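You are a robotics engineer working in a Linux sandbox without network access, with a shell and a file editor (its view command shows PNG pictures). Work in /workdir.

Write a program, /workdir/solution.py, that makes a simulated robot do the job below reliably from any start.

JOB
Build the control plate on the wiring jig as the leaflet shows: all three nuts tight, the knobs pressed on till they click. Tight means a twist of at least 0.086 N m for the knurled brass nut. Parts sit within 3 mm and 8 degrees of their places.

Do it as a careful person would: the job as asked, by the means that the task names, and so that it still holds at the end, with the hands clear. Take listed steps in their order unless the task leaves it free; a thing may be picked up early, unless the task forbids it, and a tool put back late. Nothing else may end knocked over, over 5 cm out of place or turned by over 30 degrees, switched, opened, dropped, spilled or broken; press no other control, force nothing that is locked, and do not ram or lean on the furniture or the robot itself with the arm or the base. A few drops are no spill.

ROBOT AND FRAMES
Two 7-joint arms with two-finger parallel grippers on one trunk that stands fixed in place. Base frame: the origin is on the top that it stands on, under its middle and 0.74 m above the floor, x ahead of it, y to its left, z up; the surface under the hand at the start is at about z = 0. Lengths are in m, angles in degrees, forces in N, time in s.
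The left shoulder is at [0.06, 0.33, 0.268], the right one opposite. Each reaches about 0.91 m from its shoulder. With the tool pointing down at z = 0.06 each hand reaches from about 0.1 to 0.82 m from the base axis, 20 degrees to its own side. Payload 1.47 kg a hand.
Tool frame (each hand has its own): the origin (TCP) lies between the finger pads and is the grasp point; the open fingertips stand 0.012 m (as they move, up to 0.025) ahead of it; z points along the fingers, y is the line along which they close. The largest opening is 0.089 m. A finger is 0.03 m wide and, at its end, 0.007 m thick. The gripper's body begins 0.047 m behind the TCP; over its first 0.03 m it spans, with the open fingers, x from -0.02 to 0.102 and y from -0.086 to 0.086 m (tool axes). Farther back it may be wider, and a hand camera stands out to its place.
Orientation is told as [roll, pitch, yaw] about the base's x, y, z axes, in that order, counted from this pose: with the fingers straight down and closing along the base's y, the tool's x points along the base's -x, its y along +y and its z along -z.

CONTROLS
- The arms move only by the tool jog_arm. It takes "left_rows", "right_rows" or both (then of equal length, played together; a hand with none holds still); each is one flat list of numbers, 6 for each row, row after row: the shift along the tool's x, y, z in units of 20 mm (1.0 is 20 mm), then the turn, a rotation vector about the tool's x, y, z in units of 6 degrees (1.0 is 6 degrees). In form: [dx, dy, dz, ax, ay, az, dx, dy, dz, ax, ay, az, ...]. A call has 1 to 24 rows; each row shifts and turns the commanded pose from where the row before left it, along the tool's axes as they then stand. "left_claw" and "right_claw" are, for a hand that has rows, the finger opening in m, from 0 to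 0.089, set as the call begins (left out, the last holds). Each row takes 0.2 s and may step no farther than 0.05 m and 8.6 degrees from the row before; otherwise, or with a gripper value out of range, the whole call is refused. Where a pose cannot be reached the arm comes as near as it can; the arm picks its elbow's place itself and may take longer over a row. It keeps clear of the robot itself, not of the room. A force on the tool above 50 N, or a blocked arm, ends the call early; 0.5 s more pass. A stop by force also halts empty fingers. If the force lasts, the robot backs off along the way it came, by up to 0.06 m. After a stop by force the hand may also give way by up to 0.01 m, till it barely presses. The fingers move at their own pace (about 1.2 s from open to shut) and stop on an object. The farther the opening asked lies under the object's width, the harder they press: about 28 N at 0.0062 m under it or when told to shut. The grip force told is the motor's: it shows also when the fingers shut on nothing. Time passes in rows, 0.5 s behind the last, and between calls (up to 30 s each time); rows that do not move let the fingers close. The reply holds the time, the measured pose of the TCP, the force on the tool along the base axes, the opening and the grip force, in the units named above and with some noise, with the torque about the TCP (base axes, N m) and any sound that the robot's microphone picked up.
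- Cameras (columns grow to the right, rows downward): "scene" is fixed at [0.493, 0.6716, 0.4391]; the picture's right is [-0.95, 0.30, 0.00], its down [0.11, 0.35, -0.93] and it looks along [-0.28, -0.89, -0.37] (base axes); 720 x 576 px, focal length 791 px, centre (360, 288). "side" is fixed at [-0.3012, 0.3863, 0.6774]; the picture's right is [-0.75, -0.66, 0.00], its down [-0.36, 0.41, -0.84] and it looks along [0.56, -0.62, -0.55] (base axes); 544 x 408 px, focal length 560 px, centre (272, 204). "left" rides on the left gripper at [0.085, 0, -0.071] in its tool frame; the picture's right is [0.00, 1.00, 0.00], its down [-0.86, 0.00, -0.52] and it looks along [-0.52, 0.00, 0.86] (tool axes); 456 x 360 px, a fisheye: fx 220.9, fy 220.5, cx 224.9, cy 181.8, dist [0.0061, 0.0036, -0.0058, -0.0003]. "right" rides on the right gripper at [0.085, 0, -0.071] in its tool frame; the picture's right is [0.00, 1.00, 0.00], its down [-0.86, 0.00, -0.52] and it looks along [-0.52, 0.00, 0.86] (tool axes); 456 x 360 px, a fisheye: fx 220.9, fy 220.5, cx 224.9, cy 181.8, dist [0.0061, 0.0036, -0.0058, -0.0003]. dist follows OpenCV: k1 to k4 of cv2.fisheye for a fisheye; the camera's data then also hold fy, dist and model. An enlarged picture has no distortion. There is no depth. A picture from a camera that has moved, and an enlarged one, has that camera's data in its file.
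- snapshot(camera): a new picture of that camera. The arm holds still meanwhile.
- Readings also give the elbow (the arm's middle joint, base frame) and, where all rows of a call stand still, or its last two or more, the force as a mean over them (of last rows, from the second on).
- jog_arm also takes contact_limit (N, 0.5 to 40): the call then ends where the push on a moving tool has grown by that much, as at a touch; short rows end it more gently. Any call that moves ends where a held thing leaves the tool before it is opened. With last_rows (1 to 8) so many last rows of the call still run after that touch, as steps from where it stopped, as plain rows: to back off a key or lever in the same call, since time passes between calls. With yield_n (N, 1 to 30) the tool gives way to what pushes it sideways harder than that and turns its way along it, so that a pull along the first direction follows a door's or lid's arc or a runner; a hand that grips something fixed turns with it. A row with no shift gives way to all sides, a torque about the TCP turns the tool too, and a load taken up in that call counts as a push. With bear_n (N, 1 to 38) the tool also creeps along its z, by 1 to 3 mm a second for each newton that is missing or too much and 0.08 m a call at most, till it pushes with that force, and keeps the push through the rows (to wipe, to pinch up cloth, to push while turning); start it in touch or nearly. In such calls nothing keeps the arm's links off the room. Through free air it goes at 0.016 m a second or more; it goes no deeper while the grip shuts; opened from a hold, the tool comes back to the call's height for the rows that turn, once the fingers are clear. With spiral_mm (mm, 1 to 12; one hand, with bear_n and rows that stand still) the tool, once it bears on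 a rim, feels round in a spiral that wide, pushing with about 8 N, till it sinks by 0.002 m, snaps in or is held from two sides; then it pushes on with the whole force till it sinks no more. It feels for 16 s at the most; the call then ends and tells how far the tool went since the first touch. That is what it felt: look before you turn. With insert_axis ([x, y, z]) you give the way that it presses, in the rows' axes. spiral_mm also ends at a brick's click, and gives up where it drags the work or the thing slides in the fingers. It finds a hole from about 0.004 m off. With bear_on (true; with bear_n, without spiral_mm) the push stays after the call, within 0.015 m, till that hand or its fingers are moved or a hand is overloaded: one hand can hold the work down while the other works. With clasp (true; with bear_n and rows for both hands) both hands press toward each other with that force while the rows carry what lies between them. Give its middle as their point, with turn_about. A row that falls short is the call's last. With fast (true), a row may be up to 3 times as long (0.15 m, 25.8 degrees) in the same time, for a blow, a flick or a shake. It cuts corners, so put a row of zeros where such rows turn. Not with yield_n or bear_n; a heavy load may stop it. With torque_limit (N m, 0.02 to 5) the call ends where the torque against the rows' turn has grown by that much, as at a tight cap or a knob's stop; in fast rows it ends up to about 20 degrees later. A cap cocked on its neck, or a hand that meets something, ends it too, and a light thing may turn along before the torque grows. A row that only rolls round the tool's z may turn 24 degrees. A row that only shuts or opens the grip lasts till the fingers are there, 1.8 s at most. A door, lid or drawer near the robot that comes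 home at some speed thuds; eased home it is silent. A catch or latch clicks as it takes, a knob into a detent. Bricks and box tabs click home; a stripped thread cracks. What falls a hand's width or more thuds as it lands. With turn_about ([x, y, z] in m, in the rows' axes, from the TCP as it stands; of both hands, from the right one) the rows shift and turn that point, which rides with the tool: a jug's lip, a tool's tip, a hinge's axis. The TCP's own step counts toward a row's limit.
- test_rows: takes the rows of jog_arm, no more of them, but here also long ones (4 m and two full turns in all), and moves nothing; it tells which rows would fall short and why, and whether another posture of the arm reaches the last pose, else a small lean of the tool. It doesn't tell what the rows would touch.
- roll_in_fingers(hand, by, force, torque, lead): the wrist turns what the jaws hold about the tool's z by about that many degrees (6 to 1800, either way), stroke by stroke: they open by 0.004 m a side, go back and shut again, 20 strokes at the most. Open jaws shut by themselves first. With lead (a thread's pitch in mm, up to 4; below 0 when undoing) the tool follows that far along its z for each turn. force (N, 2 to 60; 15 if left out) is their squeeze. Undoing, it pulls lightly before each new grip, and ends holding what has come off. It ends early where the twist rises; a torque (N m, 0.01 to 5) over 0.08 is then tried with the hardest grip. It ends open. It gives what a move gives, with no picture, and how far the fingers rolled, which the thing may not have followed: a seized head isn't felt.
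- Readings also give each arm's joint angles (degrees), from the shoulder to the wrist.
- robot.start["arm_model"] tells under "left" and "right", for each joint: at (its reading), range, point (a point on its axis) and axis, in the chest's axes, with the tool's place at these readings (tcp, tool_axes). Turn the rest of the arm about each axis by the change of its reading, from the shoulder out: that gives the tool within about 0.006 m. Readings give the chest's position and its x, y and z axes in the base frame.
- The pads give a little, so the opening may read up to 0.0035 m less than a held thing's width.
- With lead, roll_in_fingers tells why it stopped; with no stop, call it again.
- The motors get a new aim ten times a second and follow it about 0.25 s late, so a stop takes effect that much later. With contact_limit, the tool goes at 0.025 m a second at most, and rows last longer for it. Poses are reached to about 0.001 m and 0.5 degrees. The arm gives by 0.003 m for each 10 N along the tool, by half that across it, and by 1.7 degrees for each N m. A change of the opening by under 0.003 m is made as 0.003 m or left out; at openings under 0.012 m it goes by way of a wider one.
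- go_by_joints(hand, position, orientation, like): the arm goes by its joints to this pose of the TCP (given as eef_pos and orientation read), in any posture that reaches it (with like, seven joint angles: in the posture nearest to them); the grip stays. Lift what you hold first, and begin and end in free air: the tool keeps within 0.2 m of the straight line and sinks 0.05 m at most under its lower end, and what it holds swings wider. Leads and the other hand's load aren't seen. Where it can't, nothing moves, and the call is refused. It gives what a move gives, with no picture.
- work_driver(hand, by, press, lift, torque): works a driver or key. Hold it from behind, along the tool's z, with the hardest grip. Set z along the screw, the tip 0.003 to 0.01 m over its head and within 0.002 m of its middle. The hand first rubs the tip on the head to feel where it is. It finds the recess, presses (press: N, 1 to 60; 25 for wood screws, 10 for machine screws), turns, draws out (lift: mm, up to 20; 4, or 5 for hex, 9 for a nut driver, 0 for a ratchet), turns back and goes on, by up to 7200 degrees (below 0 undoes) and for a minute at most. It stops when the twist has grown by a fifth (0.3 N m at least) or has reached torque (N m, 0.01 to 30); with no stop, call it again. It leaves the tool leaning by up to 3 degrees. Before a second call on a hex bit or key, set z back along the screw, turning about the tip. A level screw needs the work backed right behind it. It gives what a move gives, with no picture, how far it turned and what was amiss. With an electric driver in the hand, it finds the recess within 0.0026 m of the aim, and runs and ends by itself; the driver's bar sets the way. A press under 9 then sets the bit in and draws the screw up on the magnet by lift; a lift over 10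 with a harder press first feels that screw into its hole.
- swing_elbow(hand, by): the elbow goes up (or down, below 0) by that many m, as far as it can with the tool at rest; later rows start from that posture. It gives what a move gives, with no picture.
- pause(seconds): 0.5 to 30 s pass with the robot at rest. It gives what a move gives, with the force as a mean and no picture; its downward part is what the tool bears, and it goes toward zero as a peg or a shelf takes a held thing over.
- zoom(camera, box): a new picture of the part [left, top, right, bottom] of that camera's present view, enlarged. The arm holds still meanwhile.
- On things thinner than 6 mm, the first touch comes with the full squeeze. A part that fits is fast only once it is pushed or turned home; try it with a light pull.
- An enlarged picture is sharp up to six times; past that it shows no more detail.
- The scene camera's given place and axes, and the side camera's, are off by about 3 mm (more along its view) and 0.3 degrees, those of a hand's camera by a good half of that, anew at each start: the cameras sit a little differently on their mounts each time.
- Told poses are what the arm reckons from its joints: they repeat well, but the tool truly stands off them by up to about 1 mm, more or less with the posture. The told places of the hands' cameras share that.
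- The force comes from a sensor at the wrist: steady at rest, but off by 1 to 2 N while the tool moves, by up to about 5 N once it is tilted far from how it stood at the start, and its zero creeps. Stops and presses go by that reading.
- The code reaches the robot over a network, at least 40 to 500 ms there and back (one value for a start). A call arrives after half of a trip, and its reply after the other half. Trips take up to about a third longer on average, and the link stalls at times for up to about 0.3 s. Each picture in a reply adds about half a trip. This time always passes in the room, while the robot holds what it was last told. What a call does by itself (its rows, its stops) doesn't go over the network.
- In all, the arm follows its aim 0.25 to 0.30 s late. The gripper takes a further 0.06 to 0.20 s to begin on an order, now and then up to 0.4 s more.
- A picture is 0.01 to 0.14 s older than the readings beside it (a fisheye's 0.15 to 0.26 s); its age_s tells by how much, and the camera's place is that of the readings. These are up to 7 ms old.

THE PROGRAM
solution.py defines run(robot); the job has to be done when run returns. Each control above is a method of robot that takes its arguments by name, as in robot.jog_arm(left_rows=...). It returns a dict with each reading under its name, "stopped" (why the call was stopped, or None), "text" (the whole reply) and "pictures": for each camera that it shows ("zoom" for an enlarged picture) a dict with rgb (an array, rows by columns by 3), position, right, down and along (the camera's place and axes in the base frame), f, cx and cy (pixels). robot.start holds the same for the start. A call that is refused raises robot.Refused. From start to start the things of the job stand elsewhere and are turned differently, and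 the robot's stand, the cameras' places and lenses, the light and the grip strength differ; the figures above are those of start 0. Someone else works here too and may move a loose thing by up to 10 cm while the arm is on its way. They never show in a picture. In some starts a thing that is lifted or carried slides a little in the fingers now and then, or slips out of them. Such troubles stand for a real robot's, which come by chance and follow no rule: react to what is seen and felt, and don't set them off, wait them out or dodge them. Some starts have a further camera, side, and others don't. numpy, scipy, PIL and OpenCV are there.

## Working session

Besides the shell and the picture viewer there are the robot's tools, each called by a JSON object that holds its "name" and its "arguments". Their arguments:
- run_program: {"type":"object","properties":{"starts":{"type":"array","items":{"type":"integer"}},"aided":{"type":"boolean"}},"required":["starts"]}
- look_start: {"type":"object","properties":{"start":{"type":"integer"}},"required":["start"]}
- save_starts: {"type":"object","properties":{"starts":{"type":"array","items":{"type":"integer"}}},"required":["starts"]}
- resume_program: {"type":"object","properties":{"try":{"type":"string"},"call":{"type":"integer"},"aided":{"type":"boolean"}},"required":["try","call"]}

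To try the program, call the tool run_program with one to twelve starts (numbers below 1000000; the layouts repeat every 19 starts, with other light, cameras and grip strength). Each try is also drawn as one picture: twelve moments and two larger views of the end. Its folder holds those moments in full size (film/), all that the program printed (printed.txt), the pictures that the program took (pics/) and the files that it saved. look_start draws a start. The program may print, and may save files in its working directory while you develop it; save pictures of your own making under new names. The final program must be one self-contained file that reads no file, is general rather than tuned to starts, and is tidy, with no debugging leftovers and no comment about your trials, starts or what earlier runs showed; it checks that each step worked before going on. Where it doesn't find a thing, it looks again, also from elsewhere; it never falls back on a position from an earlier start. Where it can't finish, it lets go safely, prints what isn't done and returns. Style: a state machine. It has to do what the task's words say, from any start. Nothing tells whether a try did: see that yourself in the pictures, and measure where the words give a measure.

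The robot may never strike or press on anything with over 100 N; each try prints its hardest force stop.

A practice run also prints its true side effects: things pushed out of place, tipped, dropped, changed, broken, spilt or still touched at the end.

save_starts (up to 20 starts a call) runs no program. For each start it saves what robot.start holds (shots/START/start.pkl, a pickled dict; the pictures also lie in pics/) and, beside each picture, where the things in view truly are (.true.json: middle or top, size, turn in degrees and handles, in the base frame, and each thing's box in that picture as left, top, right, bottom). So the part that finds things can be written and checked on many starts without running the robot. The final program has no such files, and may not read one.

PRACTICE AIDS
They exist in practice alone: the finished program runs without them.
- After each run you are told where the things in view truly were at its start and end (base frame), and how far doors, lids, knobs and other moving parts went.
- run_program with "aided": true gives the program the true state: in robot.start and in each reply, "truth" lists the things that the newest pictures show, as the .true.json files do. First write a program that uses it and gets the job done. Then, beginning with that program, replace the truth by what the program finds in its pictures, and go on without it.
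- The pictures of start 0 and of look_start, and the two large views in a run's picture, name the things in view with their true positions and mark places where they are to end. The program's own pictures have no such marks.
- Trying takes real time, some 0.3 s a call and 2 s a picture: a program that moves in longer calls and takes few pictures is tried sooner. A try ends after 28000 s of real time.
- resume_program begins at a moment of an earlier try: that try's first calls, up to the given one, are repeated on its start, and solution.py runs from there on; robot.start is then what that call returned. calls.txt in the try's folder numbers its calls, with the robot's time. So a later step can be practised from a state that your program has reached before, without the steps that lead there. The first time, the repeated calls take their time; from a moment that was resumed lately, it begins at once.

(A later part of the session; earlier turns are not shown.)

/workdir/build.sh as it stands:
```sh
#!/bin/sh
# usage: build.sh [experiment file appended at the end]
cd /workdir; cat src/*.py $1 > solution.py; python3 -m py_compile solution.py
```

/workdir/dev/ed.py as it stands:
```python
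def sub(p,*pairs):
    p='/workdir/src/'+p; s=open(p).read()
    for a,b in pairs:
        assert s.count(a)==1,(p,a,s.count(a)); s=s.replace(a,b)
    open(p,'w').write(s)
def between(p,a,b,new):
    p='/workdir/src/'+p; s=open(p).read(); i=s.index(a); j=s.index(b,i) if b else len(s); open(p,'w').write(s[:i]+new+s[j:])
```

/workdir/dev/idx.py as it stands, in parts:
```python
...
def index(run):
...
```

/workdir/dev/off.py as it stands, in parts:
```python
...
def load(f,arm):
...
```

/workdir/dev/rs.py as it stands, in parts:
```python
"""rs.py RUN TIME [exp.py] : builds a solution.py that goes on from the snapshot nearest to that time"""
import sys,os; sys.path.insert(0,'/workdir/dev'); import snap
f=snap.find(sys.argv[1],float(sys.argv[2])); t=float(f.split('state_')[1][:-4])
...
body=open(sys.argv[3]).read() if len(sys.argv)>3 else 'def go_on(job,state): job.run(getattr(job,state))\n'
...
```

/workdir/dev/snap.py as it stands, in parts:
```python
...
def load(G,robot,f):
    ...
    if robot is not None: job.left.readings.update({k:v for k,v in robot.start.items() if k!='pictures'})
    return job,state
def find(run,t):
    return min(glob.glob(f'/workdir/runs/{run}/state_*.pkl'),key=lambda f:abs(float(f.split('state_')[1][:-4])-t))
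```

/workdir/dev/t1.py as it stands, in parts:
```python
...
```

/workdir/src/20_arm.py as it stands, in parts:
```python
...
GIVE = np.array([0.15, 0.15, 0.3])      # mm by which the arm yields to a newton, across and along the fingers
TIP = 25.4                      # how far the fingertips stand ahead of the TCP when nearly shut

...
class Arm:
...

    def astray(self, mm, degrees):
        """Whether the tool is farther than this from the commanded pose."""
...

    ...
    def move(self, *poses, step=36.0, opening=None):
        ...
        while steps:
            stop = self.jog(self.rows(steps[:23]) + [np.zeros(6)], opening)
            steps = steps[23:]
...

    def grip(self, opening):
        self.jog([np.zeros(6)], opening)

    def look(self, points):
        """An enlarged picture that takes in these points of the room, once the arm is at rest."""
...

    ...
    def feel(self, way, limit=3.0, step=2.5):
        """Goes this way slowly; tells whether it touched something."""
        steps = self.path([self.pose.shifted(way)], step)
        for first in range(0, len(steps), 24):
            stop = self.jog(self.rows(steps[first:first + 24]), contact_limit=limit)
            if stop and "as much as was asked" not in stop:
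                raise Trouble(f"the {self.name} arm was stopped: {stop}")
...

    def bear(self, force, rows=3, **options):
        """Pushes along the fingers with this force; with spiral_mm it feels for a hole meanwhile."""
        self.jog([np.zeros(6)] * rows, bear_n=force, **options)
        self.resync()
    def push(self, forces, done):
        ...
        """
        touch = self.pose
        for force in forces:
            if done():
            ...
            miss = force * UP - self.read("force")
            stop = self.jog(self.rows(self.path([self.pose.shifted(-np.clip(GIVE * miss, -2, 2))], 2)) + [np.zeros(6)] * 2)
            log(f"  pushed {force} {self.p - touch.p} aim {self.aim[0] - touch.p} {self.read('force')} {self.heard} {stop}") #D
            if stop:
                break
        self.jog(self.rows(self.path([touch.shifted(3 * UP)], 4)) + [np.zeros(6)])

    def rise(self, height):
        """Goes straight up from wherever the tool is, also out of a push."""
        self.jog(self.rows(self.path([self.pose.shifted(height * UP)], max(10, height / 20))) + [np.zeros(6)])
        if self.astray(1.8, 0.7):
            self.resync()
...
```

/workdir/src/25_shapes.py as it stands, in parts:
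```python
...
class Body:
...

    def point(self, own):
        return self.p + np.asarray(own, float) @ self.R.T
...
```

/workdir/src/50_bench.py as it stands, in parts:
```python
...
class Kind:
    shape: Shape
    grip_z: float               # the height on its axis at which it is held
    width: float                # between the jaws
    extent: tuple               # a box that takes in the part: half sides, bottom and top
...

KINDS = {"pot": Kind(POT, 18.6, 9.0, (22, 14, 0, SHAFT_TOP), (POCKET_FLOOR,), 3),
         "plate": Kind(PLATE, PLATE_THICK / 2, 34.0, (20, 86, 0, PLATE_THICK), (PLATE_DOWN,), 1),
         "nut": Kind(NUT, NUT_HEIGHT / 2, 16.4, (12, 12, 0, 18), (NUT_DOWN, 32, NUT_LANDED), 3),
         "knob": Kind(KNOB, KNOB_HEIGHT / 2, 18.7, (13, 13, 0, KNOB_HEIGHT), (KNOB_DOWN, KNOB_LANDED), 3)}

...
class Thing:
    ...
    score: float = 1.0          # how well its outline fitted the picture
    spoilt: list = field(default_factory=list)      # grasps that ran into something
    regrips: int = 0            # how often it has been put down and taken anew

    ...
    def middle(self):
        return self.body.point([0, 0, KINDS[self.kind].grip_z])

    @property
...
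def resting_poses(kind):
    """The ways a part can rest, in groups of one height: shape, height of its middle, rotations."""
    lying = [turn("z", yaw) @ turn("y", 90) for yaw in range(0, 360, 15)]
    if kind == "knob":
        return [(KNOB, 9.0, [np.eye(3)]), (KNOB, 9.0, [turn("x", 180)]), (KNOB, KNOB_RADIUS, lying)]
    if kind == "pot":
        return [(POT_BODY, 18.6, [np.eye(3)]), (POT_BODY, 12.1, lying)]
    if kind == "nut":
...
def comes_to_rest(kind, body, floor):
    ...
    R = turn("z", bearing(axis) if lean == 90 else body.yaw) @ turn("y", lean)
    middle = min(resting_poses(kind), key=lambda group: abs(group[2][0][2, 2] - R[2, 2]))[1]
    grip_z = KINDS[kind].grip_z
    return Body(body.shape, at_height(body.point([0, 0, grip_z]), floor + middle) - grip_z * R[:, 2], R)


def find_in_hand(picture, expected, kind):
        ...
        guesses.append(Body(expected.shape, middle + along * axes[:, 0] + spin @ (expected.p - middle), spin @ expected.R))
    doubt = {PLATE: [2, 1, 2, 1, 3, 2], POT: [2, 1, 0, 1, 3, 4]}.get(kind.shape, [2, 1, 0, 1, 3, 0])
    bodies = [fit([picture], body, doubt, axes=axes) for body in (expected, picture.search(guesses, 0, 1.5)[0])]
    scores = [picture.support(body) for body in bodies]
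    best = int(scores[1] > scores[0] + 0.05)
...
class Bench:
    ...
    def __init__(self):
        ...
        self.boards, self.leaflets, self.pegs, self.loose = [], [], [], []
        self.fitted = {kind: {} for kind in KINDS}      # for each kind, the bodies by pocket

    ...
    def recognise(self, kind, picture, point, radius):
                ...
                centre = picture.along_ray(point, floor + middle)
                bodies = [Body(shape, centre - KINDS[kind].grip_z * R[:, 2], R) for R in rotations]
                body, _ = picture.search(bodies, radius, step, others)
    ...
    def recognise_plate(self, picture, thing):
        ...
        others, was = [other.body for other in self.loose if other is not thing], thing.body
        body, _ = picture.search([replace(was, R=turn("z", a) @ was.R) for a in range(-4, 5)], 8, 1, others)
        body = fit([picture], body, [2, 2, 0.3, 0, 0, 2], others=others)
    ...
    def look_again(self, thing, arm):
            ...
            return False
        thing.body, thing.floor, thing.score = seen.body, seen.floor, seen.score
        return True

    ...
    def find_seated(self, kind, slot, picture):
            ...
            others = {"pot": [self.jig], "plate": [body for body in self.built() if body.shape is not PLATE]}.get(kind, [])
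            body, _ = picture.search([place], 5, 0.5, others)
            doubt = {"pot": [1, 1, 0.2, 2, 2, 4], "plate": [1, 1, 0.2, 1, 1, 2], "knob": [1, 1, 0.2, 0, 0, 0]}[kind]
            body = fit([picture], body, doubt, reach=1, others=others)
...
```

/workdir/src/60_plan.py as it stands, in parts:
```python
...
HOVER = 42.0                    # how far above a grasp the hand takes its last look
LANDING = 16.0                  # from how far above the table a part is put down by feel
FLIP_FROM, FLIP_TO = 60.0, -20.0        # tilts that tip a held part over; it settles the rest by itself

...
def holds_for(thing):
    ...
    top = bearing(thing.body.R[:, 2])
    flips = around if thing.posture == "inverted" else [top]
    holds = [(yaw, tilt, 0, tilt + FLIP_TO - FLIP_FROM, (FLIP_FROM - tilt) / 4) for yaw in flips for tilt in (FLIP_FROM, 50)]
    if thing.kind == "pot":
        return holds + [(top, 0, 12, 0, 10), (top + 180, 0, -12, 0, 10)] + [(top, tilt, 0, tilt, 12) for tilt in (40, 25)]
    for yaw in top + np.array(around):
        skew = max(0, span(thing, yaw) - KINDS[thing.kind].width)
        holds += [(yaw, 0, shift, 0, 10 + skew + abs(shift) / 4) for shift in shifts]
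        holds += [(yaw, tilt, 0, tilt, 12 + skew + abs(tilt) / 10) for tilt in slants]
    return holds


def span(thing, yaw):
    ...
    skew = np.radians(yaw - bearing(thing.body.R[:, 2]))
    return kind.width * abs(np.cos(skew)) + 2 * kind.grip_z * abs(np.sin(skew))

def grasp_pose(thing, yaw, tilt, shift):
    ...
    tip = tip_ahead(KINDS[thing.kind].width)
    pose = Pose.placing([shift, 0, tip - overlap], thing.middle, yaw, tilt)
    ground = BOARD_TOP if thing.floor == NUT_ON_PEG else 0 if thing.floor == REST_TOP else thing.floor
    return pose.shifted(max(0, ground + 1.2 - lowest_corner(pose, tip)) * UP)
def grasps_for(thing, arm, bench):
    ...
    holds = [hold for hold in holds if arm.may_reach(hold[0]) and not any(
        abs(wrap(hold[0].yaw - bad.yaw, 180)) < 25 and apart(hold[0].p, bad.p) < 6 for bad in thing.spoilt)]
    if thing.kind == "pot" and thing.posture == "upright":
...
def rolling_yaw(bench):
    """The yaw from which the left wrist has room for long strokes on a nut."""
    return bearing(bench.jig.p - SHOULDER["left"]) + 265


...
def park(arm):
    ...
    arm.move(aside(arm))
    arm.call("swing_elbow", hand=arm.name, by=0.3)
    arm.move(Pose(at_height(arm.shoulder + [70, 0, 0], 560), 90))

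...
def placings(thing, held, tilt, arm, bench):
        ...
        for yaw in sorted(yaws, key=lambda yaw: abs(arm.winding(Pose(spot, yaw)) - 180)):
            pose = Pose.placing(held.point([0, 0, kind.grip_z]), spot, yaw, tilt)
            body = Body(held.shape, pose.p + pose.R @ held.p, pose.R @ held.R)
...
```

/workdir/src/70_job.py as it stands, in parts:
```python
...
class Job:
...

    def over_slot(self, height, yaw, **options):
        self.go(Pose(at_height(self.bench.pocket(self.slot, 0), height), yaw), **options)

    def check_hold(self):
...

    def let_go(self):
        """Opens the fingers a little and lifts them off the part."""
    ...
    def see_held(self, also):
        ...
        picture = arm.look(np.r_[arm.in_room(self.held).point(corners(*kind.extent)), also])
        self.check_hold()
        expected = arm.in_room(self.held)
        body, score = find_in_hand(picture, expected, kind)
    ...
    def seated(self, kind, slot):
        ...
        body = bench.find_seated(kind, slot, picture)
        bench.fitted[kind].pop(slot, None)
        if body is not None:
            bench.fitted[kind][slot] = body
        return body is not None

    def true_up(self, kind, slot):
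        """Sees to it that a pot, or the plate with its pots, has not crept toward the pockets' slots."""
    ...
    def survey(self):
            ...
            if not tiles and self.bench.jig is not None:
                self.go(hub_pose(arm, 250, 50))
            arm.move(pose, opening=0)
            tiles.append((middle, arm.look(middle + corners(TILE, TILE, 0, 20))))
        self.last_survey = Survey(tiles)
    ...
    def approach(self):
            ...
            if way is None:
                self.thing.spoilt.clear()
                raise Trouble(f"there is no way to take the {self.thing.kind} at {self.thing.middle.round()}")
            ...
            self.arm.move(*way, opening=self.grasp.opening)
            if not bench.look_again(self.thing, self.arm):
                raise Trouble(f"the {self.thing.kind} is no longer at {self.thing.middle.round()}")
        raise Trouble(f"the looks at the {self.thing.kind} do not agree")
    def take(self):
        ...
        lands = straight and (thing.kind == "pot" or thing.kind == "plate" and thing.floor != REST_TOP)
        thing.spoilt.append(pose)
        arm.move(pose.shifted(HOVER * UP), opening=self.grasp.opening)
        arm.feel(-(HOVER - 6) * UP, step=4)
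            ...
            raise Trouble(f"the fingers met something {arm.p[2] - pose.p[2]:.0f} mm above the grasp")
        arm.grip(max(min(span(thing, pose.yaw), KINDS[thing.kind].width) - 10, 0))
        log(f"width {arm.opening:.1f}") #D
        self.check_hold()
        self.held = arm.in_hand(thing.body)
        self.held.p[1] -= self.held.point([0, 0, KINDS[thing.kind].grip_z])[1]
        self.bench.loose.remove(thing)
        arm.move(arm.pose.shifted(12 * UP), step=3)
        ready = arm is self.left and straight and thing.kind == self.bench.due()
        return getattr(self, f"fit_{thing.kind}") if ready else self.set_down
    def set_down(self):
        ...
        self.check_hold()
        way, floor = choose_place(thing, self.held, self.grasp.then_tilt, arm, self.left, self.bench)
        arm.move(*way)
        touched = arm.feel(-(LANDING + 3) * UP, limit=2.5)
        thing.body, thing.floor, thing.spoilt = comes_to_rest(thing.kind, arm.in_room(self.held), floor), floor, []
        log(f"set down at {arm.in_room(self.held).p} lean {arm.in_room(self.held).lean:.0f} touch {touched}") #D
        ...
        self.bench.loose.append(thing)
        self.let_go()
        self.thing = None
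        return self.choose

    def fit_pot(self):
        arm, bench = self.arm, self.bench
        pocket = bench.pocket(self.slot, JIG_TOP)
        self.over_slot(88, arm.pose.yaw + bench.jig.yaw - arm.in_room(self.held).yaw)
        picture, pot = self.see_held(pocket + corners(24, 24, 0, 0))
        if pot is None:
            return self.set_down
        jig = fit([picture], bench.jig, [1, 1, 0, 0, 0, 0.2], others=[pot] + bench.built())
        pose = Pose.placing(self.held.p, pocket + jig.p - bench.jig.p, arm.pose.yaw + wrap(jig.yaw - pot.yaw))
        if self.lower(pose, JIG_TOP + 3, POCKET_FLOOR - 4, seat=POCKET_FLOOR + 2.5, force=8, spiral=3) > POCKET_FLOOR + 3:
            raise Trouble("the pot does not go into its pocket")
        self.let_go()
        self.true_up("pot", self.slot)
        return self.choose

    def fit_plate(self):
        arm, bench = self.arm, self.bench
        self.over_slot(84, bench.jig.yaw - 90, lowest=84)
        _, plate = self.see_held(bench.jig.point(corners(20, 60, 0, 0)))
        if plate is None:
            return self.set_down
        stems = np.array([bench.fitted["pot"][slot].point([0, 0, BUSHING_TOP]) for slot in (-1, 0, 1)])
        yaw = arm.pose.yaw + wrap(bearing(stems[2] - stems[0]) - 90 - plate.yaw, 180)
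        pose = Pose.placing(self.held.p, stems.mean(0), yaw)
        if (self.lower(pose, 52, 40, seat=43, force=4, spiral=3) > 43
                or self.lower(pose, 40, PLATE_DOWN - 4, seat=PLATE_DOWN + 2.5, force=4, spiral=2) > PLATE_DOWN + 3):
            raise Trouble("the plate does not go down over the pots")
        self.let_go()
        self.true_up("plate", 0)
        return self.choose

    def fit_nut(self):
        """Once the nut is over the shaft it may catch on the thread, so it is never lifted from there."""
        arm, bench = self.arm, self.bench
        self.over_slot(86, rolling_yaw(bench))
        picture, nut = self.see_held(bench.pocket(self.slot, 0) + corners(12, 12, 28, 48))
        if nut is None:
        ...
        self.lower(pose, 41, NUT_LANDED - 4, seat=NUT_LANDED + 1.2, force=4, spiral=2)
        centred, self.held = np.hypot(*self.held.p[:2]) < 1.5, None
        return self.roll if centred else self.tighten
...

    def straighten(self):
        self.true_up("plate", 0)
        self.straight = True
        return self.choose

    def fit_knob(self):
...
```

```bash
cd /workdir && cat > dev/e27.py <<'E'
import sys; sys.path.insert(0,'/workdir/dev')
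from ed import *
# ---- arm: pure shifts, twists
sub('20_arm.py',
('''    def astray(self, mm, degrees):''','''    def shifts(self, way, step):
        """Rows that shift the tool this way without turning it."""
        count = max(1, int(np.ceil(np.linalg.norm(way) / step)))
        return [np.r_[self.aim[1].T @ way / count / 20, 0, 0, 0]] * count

    def astray(self, mm, degrees):'''),
('''        steps = self.path([self.pose.shifted(way)], step)
        for first in range(0, len(steps), 24):
            stop = self.jog(self.rows(steps[first:first + 24]), contact_limit=limit)
''','''        rows = self.shifts(way, step)
        for first in range(0, len(rows), 24):
            stop = self.jog(rows[first:first + 24], contact_limit=limit)
'''),
('''        touch = self.pose
''','''        touch = self.aim[0]
'''),
('''            stop = self.jog(self.rows(self.path([self.pose.shifted(-np.clip(GIVE * miss, -2, 2))], 2)) + [np.zeros(6)] * 2)
            log(f"  pushed {force} {self.p - touch.p} aim {self.aim[0] - touch.p} {self.read('force')} {self.heard} {stop}") #D
''','''            stop = self.jog(self.shifts(-np.clip(GIVE * miss, -2, 2), 2) + [STILL] * 2)
            log(f"  pushed {force} {self.p - touch} aim {self.aim[0] - touch} {self.read('force')} {self.heard} {stop}") #D
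'''),
('''        self.jog(self.rows(self.path([touch.shifted(3 * UP)], 4)) + [np.zeros(6)])
''','''        self.jog(self.shifts(touch + 3 * UP - self.aim[0], 4) + [STILL])

    def twist(self, degrees, step, **options):
        """Rolls the tool about the fingers' line; returns how far it came, and whether it was stopped."""
        count, before = int(np.ceil(abs(degrees) / step)), self.read("joint angles")[6]
        stop = self.jog([np.array([0, 0, 0, 0, 0, degrees / count / 6])] * count + [STILL], **options)
        log(f"   twist {degrees} -> {abs(self.read('joint angles')[6] - before):.0f} F {self.read('force')} T {1000 * self.read('ft_torque')} off {self.p - self.aim[0]} {stop}") #D
        if stop and "torque" not in stop:
            raise Trouble(f"the {self.name} arm was stopped: {stop}")
        return abs(self.read("joint angles")[6] - before), bool(stop)
'''),
('''        self.jog(self.rows(self.path([self.pose.shifted(height * UP)], max(10, height / 20))) + [np.zeros(6)])
''','''        self.jog(self.shifts(height * UP, max(10, height / 20)) + [STILL])
'''),
('''self.jog(self.rows(steps[:23]) + [np.zeros(6)], opening)''','''self.jog(self.rows(steps[:23]) + [STILL], opening)'''),
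('''        self.jog([np.zeros(6)], opening)''','''        self.jog([STILL], opening)'''),
('''        self.jog([np.zeros(6)] * rows, bear_n=force, **options)''','''        self.jog([STILL] * 3, bear_n=force, **options)'''),
('''    def bear(self, force, rows=3, **options):''','''    def bear(self, force, **options):'''),
('''TIP = 25.4  ''','''STILL = np.zeros(6)             # a row that does not move
TIP = 25.4  '''),
)
E
python3 dev/e27.py && cat > exp/x2.py <<'E'
def go_on(job,state):
    arm,bench=job.arm,job.bench
    def truth():
        for t in job.robot.snapshot(camera='left')['truth']:
            if 'nut' in t['name'] and apart(1000*np.array(t.get('middle',t.get('top'))),arm.p)<30: print('truth',t)
    s=job.choose
    while s!=job.fit_nut: s=s()
    job.over_slot(86, rolling_yaw(bench))
    picture, nut = job.see_held(bench.pocket(job.slot, 0) + corners(12, 12, 28, 48))
    stem = bench.find_stem(STEM, job.slot, picture, [arm.in_room(job.held)])
    pose = Pose.placing(job.held.p, stem.p, arm.pose.yaw)
    arm.settle(pose.shifted((51 - stem.p[2]) * UP))
    print(arm.feel(-14*UP), arm.in_room(job.held).p); truth()
    for k in range(6):
        t=arm.feel(-1*UP,step=0.5); arm.twist(60,12); arm.twist(-60,12)
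        print(t, arm.in_room(job.held).p, arm.read('force'))
        if t: break
    truth()
    arm.grip(26); truth()
E
python3 dev/rs.py 025_start11 579 exp/x2.py
```

```text
snapshot 579.1 call ['348', '579.1', 's', 'pause']
```

{"name": "resume_program", "arguments": {"try": "025_start11", "call": 348, "aided": true}}

```text
start 11: the program crashed; ended at 607 s after 19 calls; force stops 0; side effects: cp nut is still touched; picture: runs/027_start11/film.png
truly, at the start (base frame, m): control pot middle [0.139, -0.075, 0.017], turned -179.0 degrees; control pot middle [0.255, 0.007, 0.017], turned 103.0 degrees; control pot middle [0.304, 0.178, 0.017], turned 70.0 degrees; control plate middle [0.355, -0.063, 0.015], turned -77.0 degrees; knurled brass nut middle [0.226, -0.271, 0.024], turned 90.0 degrees; black dome knob middle [0.295, -0.315, 0.023], turned 70.0 degrees; knurled brass nut middle [0.276, -0.271, 0.024], turned 90.0 degrees; black dome knob middle [0.372, 0.082, 0.009], turned 163.0 degrees; knurled brass nut middle [0.326, -0.271, 0.024], turned 90.0 degrees; black dome knob middle [0.334, -0.422, 0.009], turned 34.0 degrees; control plate leaflet middle [0.571, -0.058, 0.133], turned -92.0 degrees; plate rest middle [0.355, -0.063, 0.007], turned -77.0 degrees; knob board middle [0.275, -0.299, 0.013], turned -90.0 degrees; pole piece middle [0.344, 0.246, 0.021], turned -90.0 degrees; pole piece middle [0.312, 0.246, 0.021], turned -90.0 degrees; pole piece middle [0.28, 0.246, 0.021], turned -90.0 degrees
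truly, at the end (base frame, m): control pot middle [0.248, -0.12, 0.03], turned -89.0 degrees; control pot middle [0.249, -0.075, 0.03], turned -88.0 degrees; control pot middle [0.248, -0.164, 0.03], turned -90.0 degrees; control plate middle [0.254, -0.12, 0.028], turned -90.0 degrees; knurled brass nut middle [0.227, -0.272, 0.024], turned 88.0 degrees; black dome knob middle [0.296, -0.318, 0.023], turned 69.0 degrees; knurled brass nut middle [0.253, -0.12, 0.033], turned -171.0 degrees; black dome knob middle [0.372, 0.082, 0.009], turned 163.0 degrees; knurled brass nut middle [0.253, -0.075, 0.04], turned 128.0 degrees; black dome knob middle [0.334, -0.422, 0.009], turned 34.0 degrees; plate rest middle [0.355, -0.063, 0.007], turned -77.0 degrees; knob board middle [0.276, -0.302, 0.013], turned -92.0 degrees; control plate leaflet middle [0.571, -0.058, 0.133], turned -92.0 degrees; pole piece middle [0.248, 0.246, 0.021], turned -90.0 degrees; pole piece middle [0.28, 0.246, 0.021], turned -90.0 degrees; pole piece middle [0.216, 0.246, 0.021], turned -90.0 degrees
False [255.6 -74.3  37.3]
Traceback (most recent call last):
  File "solution.py", line 1742, in run
    go_on(*snap.load(globals(),robot,'/workdir/runs/025_start11/state_00579.1.pkl'))
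    ~~~~~^^^^^^^^^^^^^^^^^^^^^^^^^^^^^^^^^^^^^^^^^^^^^^^^^^^^^^^^^^^^^^^^^^^^^^^^^^^
  File "solution.py", line 1733, in go_on
    print(arm.feel(-14*UP), arm.in_room(job.held).p); truth()
                                                      ~~~~~^^
  File "solution.py", line 1725, in truth
    if 'nut' in t['name'] and apart(1000*np.array(t.get('middle',t.get('top'))),arm.p)<30: print('truth',t)
                                    ~~~~^~~~~~~~~~~~~~~~~~~~~~~~~~~~~~~~~~~~~~~
TypeError: unsupported operand type(s) for *: 'int' and 'NoneType'
```

```bash
cd /workdir && python3 -c "
import json,glob
d=json.load(open(glob.glob('shots/0/pics/*left*.true.json')[0])); print(d if isinstance(d,dict) and len(str(d))<600 else str(d)[:900])"; cat exp/x1.py | head -12
```

```text
{'time_s': 0.0, 'things': [{'name': 'control pot', 'centre': [0.162, -0.144, 0.017], 'size': [0.024, 0.034, 0.034], 'yaw': 150.0, 'tilt': 0, 'foot_top_z': [0.0, 0.034], 'box': [133, -64, 168, -41]}, {'name': 'control pot', 'centre': [0.438, 0.035, 0.017], 'size': [0.024, 0.034, 0.034], 'yaw': 178.0, 'tilt': 0, 'foot_top_z': [0.0, 0.034], 'box': [256, 95, 278, 112]}, {'name': 'control pot', 'centre': [0.362, 0.151, 0.017], 'size': [0.024, 0.034, 0.034], 'yaw': 81.0, 'tilt': 0, 'foot_top_z': [0.0, 0.034], 'box': [328, 52, 351, 78]}, {'name': 'control plate', 'centre': [0.387, -0.115, 0.015], 'size': [0.166, 0.034, 0.002], 'yaw': -85.0, 'tilt': 0, 'foot_top_z': [0.014, 0.017], 'box': [118, 56, 224, 93]}, {'name': 'knurled brass nut', 'centre': [0.18, -0.25, 0.024], 'size': [0.017, 0.016, 0.006], 'yaw': 91.0, 'tilt': 0, 'foot_top_z': [0.021, 0.027], 'box': [77, -39, 97, -22]}, {'name': 'blac
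def go_on(job,state):
    L=job.left; rb=job.robot
    def truth(tag,*pts):
        r=rb.snapshot(camera='left'); 
        for t in r.get('truth',[]):
            if 'nut' in t['name']: print(tag,t['centre'],t['yaw'],t['tilt'])
    s=job.choose(); s=s(); truth('hover'); s=s(); print(s.__name__)
    arm,bench=L,job.bench
    job.over_slot(86, rolling_yaw(bench))
    picture, nut = job.see_held(bench.pocket(job.slot, 0) + corners(12, 12, 28, 48))
    stem = bench.find_stem(STEM, job.slot, picture, [nut])
    pose = Pose.placing(job.held.p, stem.p, arm.pose.yaw)
```

```bash
cd /workdir && cat >> src/15_debug.py <<'E'
def truth(job, word, near=None, out=log): #D
    if "truth" in job.robot.start: #D
        for t in job.robot.snapshot(camera=job.arm.name)["truth"] + job.robot.snapshot(camera="scene")["truth"]: #D
            if word in t["name"] and (near is None or apart(1000 * np.array(t["centre"]), near) < 60): out("  truth", t["name"], t["centre"], t["yaw"], "tilt", t["tilt"]) #D
E
python3 - <<'E'
s=open('/workdir/exp/x2.py').read()
i=s.index('    def truth'); j=s.index('    s=job.choose')
s=s[:i]+s[j:]
s=s.replace('truth()','truth(job,"nut",arm.p,print)')
open('/workdir/exp/x2.py','w').write(s)
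E
python3 dev/rs.py 025_start11 579 exp/x2.py
```

```text
snapshot 579.1 call ['348', '579.1', 's', 'pause']
```

{"name": "resume_program", "arguments": {"try": "025_start11", "call": 348, "aided": true}}

```text
start 11: the program ran to its end; ended at 643 s after 48 calls; force stops 0; side effects: none; picture: runs/028_start11/film.png
truly, at the start (base frame, m): control pot middle [0.139, -0.075, 0.017], turned -179.0 degrees; control pot middle [0.255, 0.007, 0.017], turned 103.0 degrees; control pot middle [0.304, 0.178, 0.017], turned 70.0 degrees; control plate middle [0.355, -0.063, 0.015], turned -77.0 degrees; knurled brass nut middle [0.226, -0.271, 0.024], turned 90.0 degrees; black dome knob middle [0.295, -0.315, 0.023], turned 70.0 degrees; knurled brass nut middle [0.276, -0.271, 0.024], turned 90.0 degrees; black dome knob middle [0.372, 0.082, 0.009], turned 163.0 degrees; knurled brass nut middle [0.326, -0.271, 0.024], turned 90.0 degrees; black dome knob middle [0.334, -0.422, 0.009], turned 34.0 degrees; control plate leaflet middle [0.571, -0.058, 0.133], turned -92.0 degrees; plate rest middle [0.355, -0.063, 0.007], turned -77.0 degrees; knob board middle [0.275, -0.299, 0.013], turned -90.0 degrees; pole piece middle [0.344, 0.246, 0.021], turned -90.0 degrees; pole piece middle [0.312, 0.246, 0.021], turned -90.0 degrees; pole piece middle [0.28, 0.246, 0.021], turned -90.0 degrees
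truly, at the end (base frame, m): control pot middle [0.247, -0.12, 0.03], turned -89.0 degrees; control pot middle [0.247, -0.075, 0.03], turned -89.0 degrees; control pot middle [0.248, -0.164, 0.03], turned -90.0 degrees; control plate middle [0.253, -0.12, 0.028], turned -89.0 degrees; knurled brass nut middle [0.227, -0.272, 0.024], turned 88.0 degrees; black dome knob middle [0.296, -0.319, 0.023], turned 69.0 degrees; knurled brass nut middle [0.252, -0.12, 0.033], turned -170.0 degrees; black dome knob middle [0.372, 0.082, 0.009], turned 163.0 degrees; knurled brass nut middle [0.253, -0.075, 0.033], turned 126.0 degrees; black dome knob middle [0.334, -0.422, 0.009], turned 34.0 degrees; plate rest middle [0.355, -0.063, 0.007], turned -77.0 degrees; knob board middle [0.276, -0.302, 0.013], turned -92.0 degrees; control plate leaflet middle [0.571, -0.058, 0.133], turned -92.0 degrees; pole piece middle [0.248, 0.246, 0.021], turned -90.0 degrees; pole piece middle [0.28, 0.246, 0.021], turned -90.0 degrees; pole piece middle [0.216, 0.246, 0.021], turned -90.0 degrees
True [255.7 -74.5  38.1]
  truth knurled brass nut [0.253, -0.12, 0.033] -171.0 tilt 0
  truth knurled brass nut [0.252, -0.076, 0.039] 127.0 tilt 180
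  truth knurled brass nut [0.253, -0.12, 0.033] -171.0 tilt 0
  truth knurled brass nut [0.252, -0.076, 0.039] 127.0 tilt 180
False [256.  -74.2  36.8] [-0.3  0.5 -0.7]
False [255.8 -74.3  35.8] [-0.2  0.3 -0.4]
False [256.4 -74.3  34.9] [-0.2  0.4 -0.6]
False [255.7 -74.5  33.7] [-0.2  0.2 -0.4]
False [255.7 -74.1  32.5] [-0.3  0.4 -0.4]
False [256.  -74.1  32.4] [-0.3  0.7 -0.8]
  truth knurled brass nut [0.252, -0.12, 0.033] -170.0 tilt 0
  truth knurled brass nut [0.253, -0.075, 0.034] 127.0 tilt 180
  truth knurled brass nut [0.252, -0.12, 0.033] -170.0 tilt 0
  truth knurled brass nut [0.253, -0.075, 0.034] 127.0 tilt 180
  truth knurled brass nut [0.252, -0.12, 0.033] -170.0 tilt 0
  truth knurled brass nut [0.253, -0.075, 0.033] 126.0 tilt 180
  truth knurled brass nut [0.252, -0.12, 0.033] -170.0 tilt 0
  truth knurled brass nut [0.253, -0.075, 0.033] 126.0 tilt 180
```

```bash
cd /workdir && cat > dev/e28.py <<'E'
import sys; sys.path.insert(0,'/workdir/dev')
from ed import *
sub('50_bench.py',
('''    grip_z: float               # the height on its axis at which it is held
''','''    middle: float               # the height on its axis of the middle of its bulk
    grip_z: float               # the height on its axis at which it is held
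'''),
('Kind(POT, 18.6,','Kind(POT, 7.0, 18.6,'),('Kind(PLATE, PLATE_THICK / 2,','Kind(PLATE, PLATE_THICK / 2, PLATE_THICK / 2,'),
('Kind(NUT, NUT_HEIGHT / 2,','Kind(NUT, 3.0, 3.0,'),('Kind(KNOB, KNOB_HEIGHT / 2,','Kind(KNOB, 9.0, 9.0,'),
('''        return self.body.point([0, 0, KINDS[self.kind].grip_z])
''','''        return self.body.point([0, 0, KINDS[self.kind].middle])
'''),
('''    lying = [turn("z", yaw) @ turn("y", 90) for yaw in range(0, 360, 15)]
''','''    lying, on_shaft = [[turn("yz", (lean, yaw)) for yaw in range(0, 360, 15)] for lean in (90, 113)]
'''),
('''[(POT_BODY, 18.6, [np.eye(3)]), (POT_BODY, 12.1, lying)]''','''[(POT_BODY, 7.0, [np.eye(3)]), (POT_BODY, 12.1, lying), (POT_BODY, 13.0, on_shaft)]'''),
('''    middle = min(resting_poses(kind), key=lambda group: abs(group[2][0][2, 2] - R[2, 2]))[1]
    grip_z = KINDS[kind].grip_z
    return Body(body.shape, at_height(body.point([0, 0, grip_z]), floor + middle) - grip_z * R[:, 2], R)
''','''    height = min(resting_poses(kind), key=lambda group: abs(abs(group[2][0][2, 2]) - abs(R[2, 2])))[1]
    middle = KINDS[kind].middle
    return Body(body.shape, at_height(body.point([0, 0, middle]), floor + height) - middle * R[:, 2], R)


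def top_as_before(nut, before):
    """A nut looks alike from both sides: which is its top follows from how it lay before."""
    top = before.body.R[:, 2]
    if before.posture == "lying" and nut.posture != "lying":
        top = -np.sign((nut.middle - before.middle) @ top) * UP
    return nut.body if nut.body.R[:, 2] @ top >= 0 else upside_down(nut.body)


def upside_down(nut):
    return Body(NUT, nut.point([0, 0, NUT_HEIGHT]), nut.R @ turn("x", 180))
'''),
('''    doubt = {PLATE: [2, 1, 2, 1, 3, 2], POT: [2, 1, 0, 1, 3, 4]}.get(kind.shape, [2, 1, 0, 1, 3, 0])
    bodies = [fit([picture], body, doubt, axes=axes) for body in (expected, picture.search(guesses, 0, 1.5)[0])]
''','''    found, _ = picture.search(guesses, 0, 1.5)
    if kind.shape is POT:
        found, _ = picture.search([found.turned(yaw) for yaw in range(-44, 45, 2)], 1, 0.5)
    doubt = {PLATE: [2, 1, 2, 1, 3, 2], POT: [2, 1, 0, 1, 3, 4]}.get(kind.shape, [2, 1, 0, 1, 3, 0])
    bodies = [fit([picture], body, doubt, axes=axes) for body in (expected, found)]
'''),
('''centre - KINDS[kind].grip_z * R[:, 2], R)''','''centre - KINDS[kind].middle * R[:, 2], R)'''),
('''[replace(was, R=turn("z", a) @ was.R) for a in range(-4, 5)]''','''[was.turned(yaw) for yaw in range(-4, 5)]'''),
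('''        thing.body, thing.floor, thing.score = seen.body, seen.floor, seen.score
''','''        thing.body = top_as_before(seen, thing) if thing.kind == "nut" else seen.body
        thing.floor, thing.score = seen.floor, seen.score
'''),
('''            body, _ = picture.search([place], 5, 0.5, others)
''','''            body, _ = picture.search([place.turned(yaw) for yaw in (range(-6, 7) if kind == "plate" else [0])], 5, 0.5, others)
'''),
)
sub('25_shapes.py',('''    def point(self, own):''','''    def turned(self, degrees):
        return replace(self, R=self.R @ turn("z", degrees))

    def point(self, own):'''))
sub('60_plan.py',
('''LANDING = 16.0 ''','''LANDING = 22.0 '''),
('''    flips = around if thing.posture == "inverted" else [top]
    holds = [(yaw, tilt, 0, tilt + FLIP_TO - FLIP_FROM, (FLIP_FROM - tilt) / 4) for yaw in flips for tilt in (FLIP_FROM, 50)]
    if thing.kind == "pot":
        return holds + [(top, 0, 12, 0, 10), (top + 180, 0, -12, 0, 10)] + [(top, tilt, 0, tilt, 12) for tilt in (40, 25)]
''','''    if thing.kind == "pot":
        shift = 11.5 + 8 * np.sin(np.radians(thing.body.lean - 90))       # the pads' sides keep off its face
        return [(top + 180, 0, -shift, FLIP_FROM, 0), (top, 0, shift, 0, 10)]
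    if thing.posture == "inverted":
        holds = [(yaw, FLIP_FROM, 0, FLIP_TO, 0) for yaw in around]
    else:
        holds = [(top, tilt, 0, FLIP_TO, (FLIP_FROM - tilt) / 4) for tilt in (FLIP_FROM, 50)]
        holds += [(top + 180, 0, -10, FLIP_FROM, 4)]
'''),
('''    pose = Pose.placing([shift, 0, tip - overlap], thing.middle, yaw, tilt)
''','''    pose = Pose.placing([shift, 0, tip - overlap], thing.body.point([0, 0, KINDS[thing.kind].grip_z]), yaw, tilt)
'''),
('''held.point([0, 0, kind.grip_z]), spot, yaw, tilt)''','''held.point([0, 0, kind.middle]), spot, yaw, tilt)'''),
('''2 * kind.grip_z * abs''','''2 * kind.middle * abs'''),
('''    """The yaw from which the left wrist has room for long strokes on a nut."""
    return bearing(bench.jig.p - SHOULDER["left"]) + 265
''','''    """The yaw from which the left wrist has room for a whole stroke on a nut."""
    return bearing(bench.jig.p - SHOULDER["left"]) + 180 + STROKE / 2
'''),
('''FLIP_FROM, FLIP_TO =''','''STROKE = 288.0                  # how far the wrist turns a nut at a time
FLIP_FROM, FLIP_TO ='''),
)
sub('70_job.py',
('''        self.go(Pose(at_height(self.bench.pocket(self.slot, 0), height), yaw), **options)
''','''        self.go(Pose(at_height(self.bench.pocket(self.slot, 0), height), yaw), lowest=height)
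'''),
('''    def over_slot(self, height, yaw, **options):''','''    def over_slot(self, height, yaw):'''),
('''self.over_slot(84, bench.jig.yaw - 90, lowest=84)''','''self.over_slot(84, bench.jig.yaw - 90)'''),
('''self.over_slot(88, arm''','''self.over_slot(94, arm'''),
('''self.over_slot(86, rolling_yaw(bench))''','''self.over_slot(86, bench.jig.yaw - 90)'''),
('''        bench.fitted[kind].pop(slot, None)
        if body is not None:
            bench.fitted[kind][slot] = body
''','''        if body is not None:
            bench.fitted[kind][slot] = body
        elif kind != "plate" or not bench.fitted["nut"]:
            bench.fitted[kind].pop(slot, None)
'''),
('''                self.go(hub_pose(arm, 250, 50))
''','''                self.go(hub_pose(arm, 250, 50))
                arm.raise_elbow()
'''),
('''        self.check_hold()
        way, floor = choose_place''','''        way, floor = choose_place'''),
('''        self.true_up("plate", 0)
        self.straight = True
''','''        self.straight = True
        self.true_up("plate", 0)
'''),
)
sub('60_plan.py',('''    arm.call("swing_elbow", hand=arm.name, by=0.3)
''','''    arm.raise_elbow()
'''))
sub('20_arm.py',('''    def look(self, points):''','''    def raise_elbow(self):
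        self.call("swing_elbow", hand=self.name, by=0.3)

    def look(self, points):'''))
between('70_job.py','''        centred, self.held =''','''    def straighten(self):''','''        self.let_go()
        return self.choose

    def tighten(self):
        """Turns a nut down its thread, stroke by stroke, till the twist has risen twice over."""
        arm, bench, width, stops = self.arm, self.bench, KINDS["nut"].width, 0
        pose = Pose(bench.pocket(self.slot, NUT_DOWN + 2 + TIP), rolling_yaw(bench))
        self.over_slot(TRAVEL_HEIGHT, pose.yaw)
        if not self.seated("nut", self.slot):
            raise Trouble("the nut is not on its stem")
        arm.move(pose.shifted(18 * UP), opening=width + 11)
        if arm.feel(-15 * UP):
            raise Trouble("the fingers do not pass around the nut")
        arm.settle(pose)
        for _ in range(17):
            arm.grip(width - 10)
            log(f"   grip {arm.opening:.1f} F {arm.read('force')} T {1000 * arm.read('ft_torque')} off {arm.p - pose.p}") #D
            if abs(arm.opening - width) > 3:
                raise Trouble("the fingers do not hold the nut")
            turned, stopped = arm.twist(48, 3, torque_limit=TIGHT) if stops else arm.twist(STROKE, 24, torque_limit=TIGHT)
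            stops = stops + 1 if stopped else 0
            arm.grip(width + 11)
            if stops == 2:
                break
            arm.twist(-turned, 24)
            if apart(arm.p, pose.p) > 0.7 or abs(arm.p[2] - pose.p[2]) > 0.7 or abs(arm.pose.yaw - pose.yaw) > 10:
                arm.settle(pose)
        arm.rise(20)
        if not (self.seated("nut", self.slot) and bench.fitted["nut"][self.slot].p[2] < NUT_DOWN + 2.2):
            raise Trouble("the nut did not go down its thread")
        if stops < 2:
            return self.take_off
        self.tight.add(self.slot)
        return self.choose

    def take_off(self):
        """A nut that spins freely at the bottom of its stem is upside down: it has to come off and be turned over."""
        arm = self.arm
        self.thing = Thing("nut", upside_down(self.bench.fitted["nut"].pop(self.slot)), NUT_DOWN)
        self.grasp = Grasp(Pose(self.bench.pocket(self.slot, NUT_DOWN + 1.5 + TIP), arm.pose.yaw), 0, 0, 0)
        arm.settle(self.grasp.pose.shifted(12 * UP))
        arm.feel(-12 * UP)
        self.pick_up(30)
        return self.set_down

''')
sub('70_job.py',
('''        arm.grip(max(min(span(thing, pose.yaw), KINDS[thing.kind].width) - 10, 0))
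        log(f"width {arm.opening:.1f}") #D
        self.check_hold()
        self.held = arm.in_hand(thing.body)
        self.held.p[1] -= self.held.point([0, 0, KINDS[thing.kind].grip_z])[1]
        self.bench.loose.remove(thing)
        arm.move(arm.pose.shifted(12 * UP), step=3)
''','''        self.pick_up(12)
        self.bench.loose.remove(thing)
'''),
('''    def let_go(self):''','''    def pick_up(self, height):
        """Shuts the fingers on the part, which draws it to their middle, and lifts it slowly."""
        arm, thing, kind = self.arm, self.thing, KINDS[self.thing.kind]
        arm.grip(max(min(span(thing, self.grasp.pose.yaw), kind.width) - 10, 0))
        log(f"width {arm.opening:.1f}") #D
        self.check_hold()
        self.held = arm.in_hand(thing.body)
        self.held.p[1] -= self.held.point([0, 0, kind.grip_z])[1]
        arm.move(arm.pose.shifted(height * UP), step=3)

    def let_go(self):'''),
)
E
python3 dev/e28.py && ./build.sh && python3 dev/lint.py; python3 dev/t1.py; python3 dev/rs.py 025_start11 579
```

```text
undefined []
once ['fit_plate', 'fit_pot', 'fit_nut', 'fit_knob']
attrs set()
long [1019, 1036, 1438, 1555, 1701]
pot 3.36 [ 442. -276.   12.] upright [ 437.57 -268.29   21.  ] -63 0.34
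pot 2.02 [215. -57.  12.] upright [215.84 -57.31   7.  ] -154 0.73
pot 2.01 [399. 222.  12.] upright [398.99 220.9    7.  ] 45 0.75
pot 1.51 [ 164. -121.   12.] lying [ 168.21 -119.64   13.  ] 72 0.46
pot 1.28 [428.  17.  12.] upright [421.45  16.31  23.4 ] -114 0.23
pot 1.25 [ 432. -115.   12.] upright [ 426.64 -123.37   23.4 ] 155 0.29
pot 1.24 [498. -65.  12.] lying [494.36 -67.81  13.  ] 177 0.39
pot 1.07 [ 222. -121.   12.] lying [ 224.6  -120.54   12.1 ] 1 0.62
snapshot 579.1 call ['348', '579.1', 's', 'pause']
```

```bash
cd /workdir && cat > dev/e29.py <<'E'
import sys; sys.path.insert(0,'/workdir/dev')
from ed import *
sub('50_bench.py',
('''    spoilt: list = field(default_factory=list)      # grasps that ran into something
''',''),
('''        self.fitted = {kind''','''        self.spoilt = []            # grasps that have failed
        self.fitted = {kind'''))
sub('60_plan.py',('for bad in thing.spoilt)]','for bad in bench.spoilt)]'))
sub('70_job.py',
('self.thing.spoilt.clear()','bench.spoilt.clear()'),
('''        thing.spoilt.append(pose)
''','''        self.bench.spoilt.append(pose)
'''),
('''        self.pick_up(12)
        self.bench.loose.remove(thing)
''','''        self.bench.loose.remove(thing)
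        self.pick_up(12)
        self.bench.spoilt.clear()
'''),
('''thing.body, thing.floor, thing.spoilt = comes_to_rest(thing.kind, arm.in_room(self.held), floor), floor, []''','''thing.body, thing.floor = comes_to_rest(thing.kind, arm.in_room(self.held), floor), floor'''),
('''            if not bench.look_again(self.thing, self.arm):
''','''            truth(self, self.thing.kind, self.thing.middle) #D
            if not bench.look_again(self.thing, self.arm):
'''),
)
E
python3 dev/e29.py && python3 - <<'E'
s=open('/workdir/dev/snap.py').read()
s=s.replace("    return job,state\n","    job.bench.__dict__.setdefault('spoilt',[])\n    return job,state\n")
open('/workdir/dev/snap.py','w').write(s)
E
python3 dev/rs.py 025_start11 579
```

```text
snapshot 579.1 call ['348', '579.1', 's', 'pause']
```

{"name": "resume_program", "arguments": {"try": "025_start11", "call": 348, "aided": true}}

```text
start 11: the program ran to its end; ended at 1548 s after 734 calls; force stops 0; side effects: none; picture: runs/029_start11/film.png
truly, at the start (base frame, m): control pot middle [0.139, -0.075, 0.017], turned -179.0 degrees; control pot middle [0.255, 0.007, 0.017], turned 103.0 degrees; control pot middle [0.304, 0.178, 0.017], turned 70.0 degrees; control plate middle [0.355, -0.063, 0.015], turned -77.0 degrees; knurled brass nut middle [0.226, -0.271, 0.024], turned 90.0 degrees; black dome knob middle [0.295, -0.315, 0.023], turned 70.0 degrees; knurled brass nut middle [0.276, -0.271, 0.024], turned 90.0 degrees; black dome knob middle [0.372, 0.082, 0.009], turned 163.0 degrees; knurled brass nut middle [0.326, -0.271, 0.024], turned 90.0 degrees; black dome knob middle [0.334, -0.422, 0.009], turned 34.0 degrees; control plate leaflet middle [0.571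, -0.058, 0.133], turned -92.0 degrees; plate rest middle [0.355, -0.063, 0.007], turned -77.0 degrees; knob board middle [0.275, -0.299, 0.013], turned -90.0 degrees; pole piece middle [0.344, 0.246, 0.021], turned -90.0 degrees; pole piece middle [0.312, 0.246, 0.021], turned -90.0 degrees; pole piece middle [0.28, 0.246, 0.021], turned -90.0 degrees
truly, at the end (base frame, m): 
Trouble in set_down: the left arm was stopped: stopped in row 17 (left hand): the held thing left the tool; the commanded pose is now the measured one
Trouble in choose: no nut is in sight
Trouble in choose: no nut is in sight
Trouble in choose: no nut is in sight
Trouble in choose: no nut is in sight
Trouble in choose: no nut is in sight
Trouble in choose: no nut is in sight
Trouble in choose: no nut is in sight
Trouble in choose: no nut is in sight
Trouble in choose: no nut is in sight
Not done: 1 nuts not tight; 3 knobs not clicked
```

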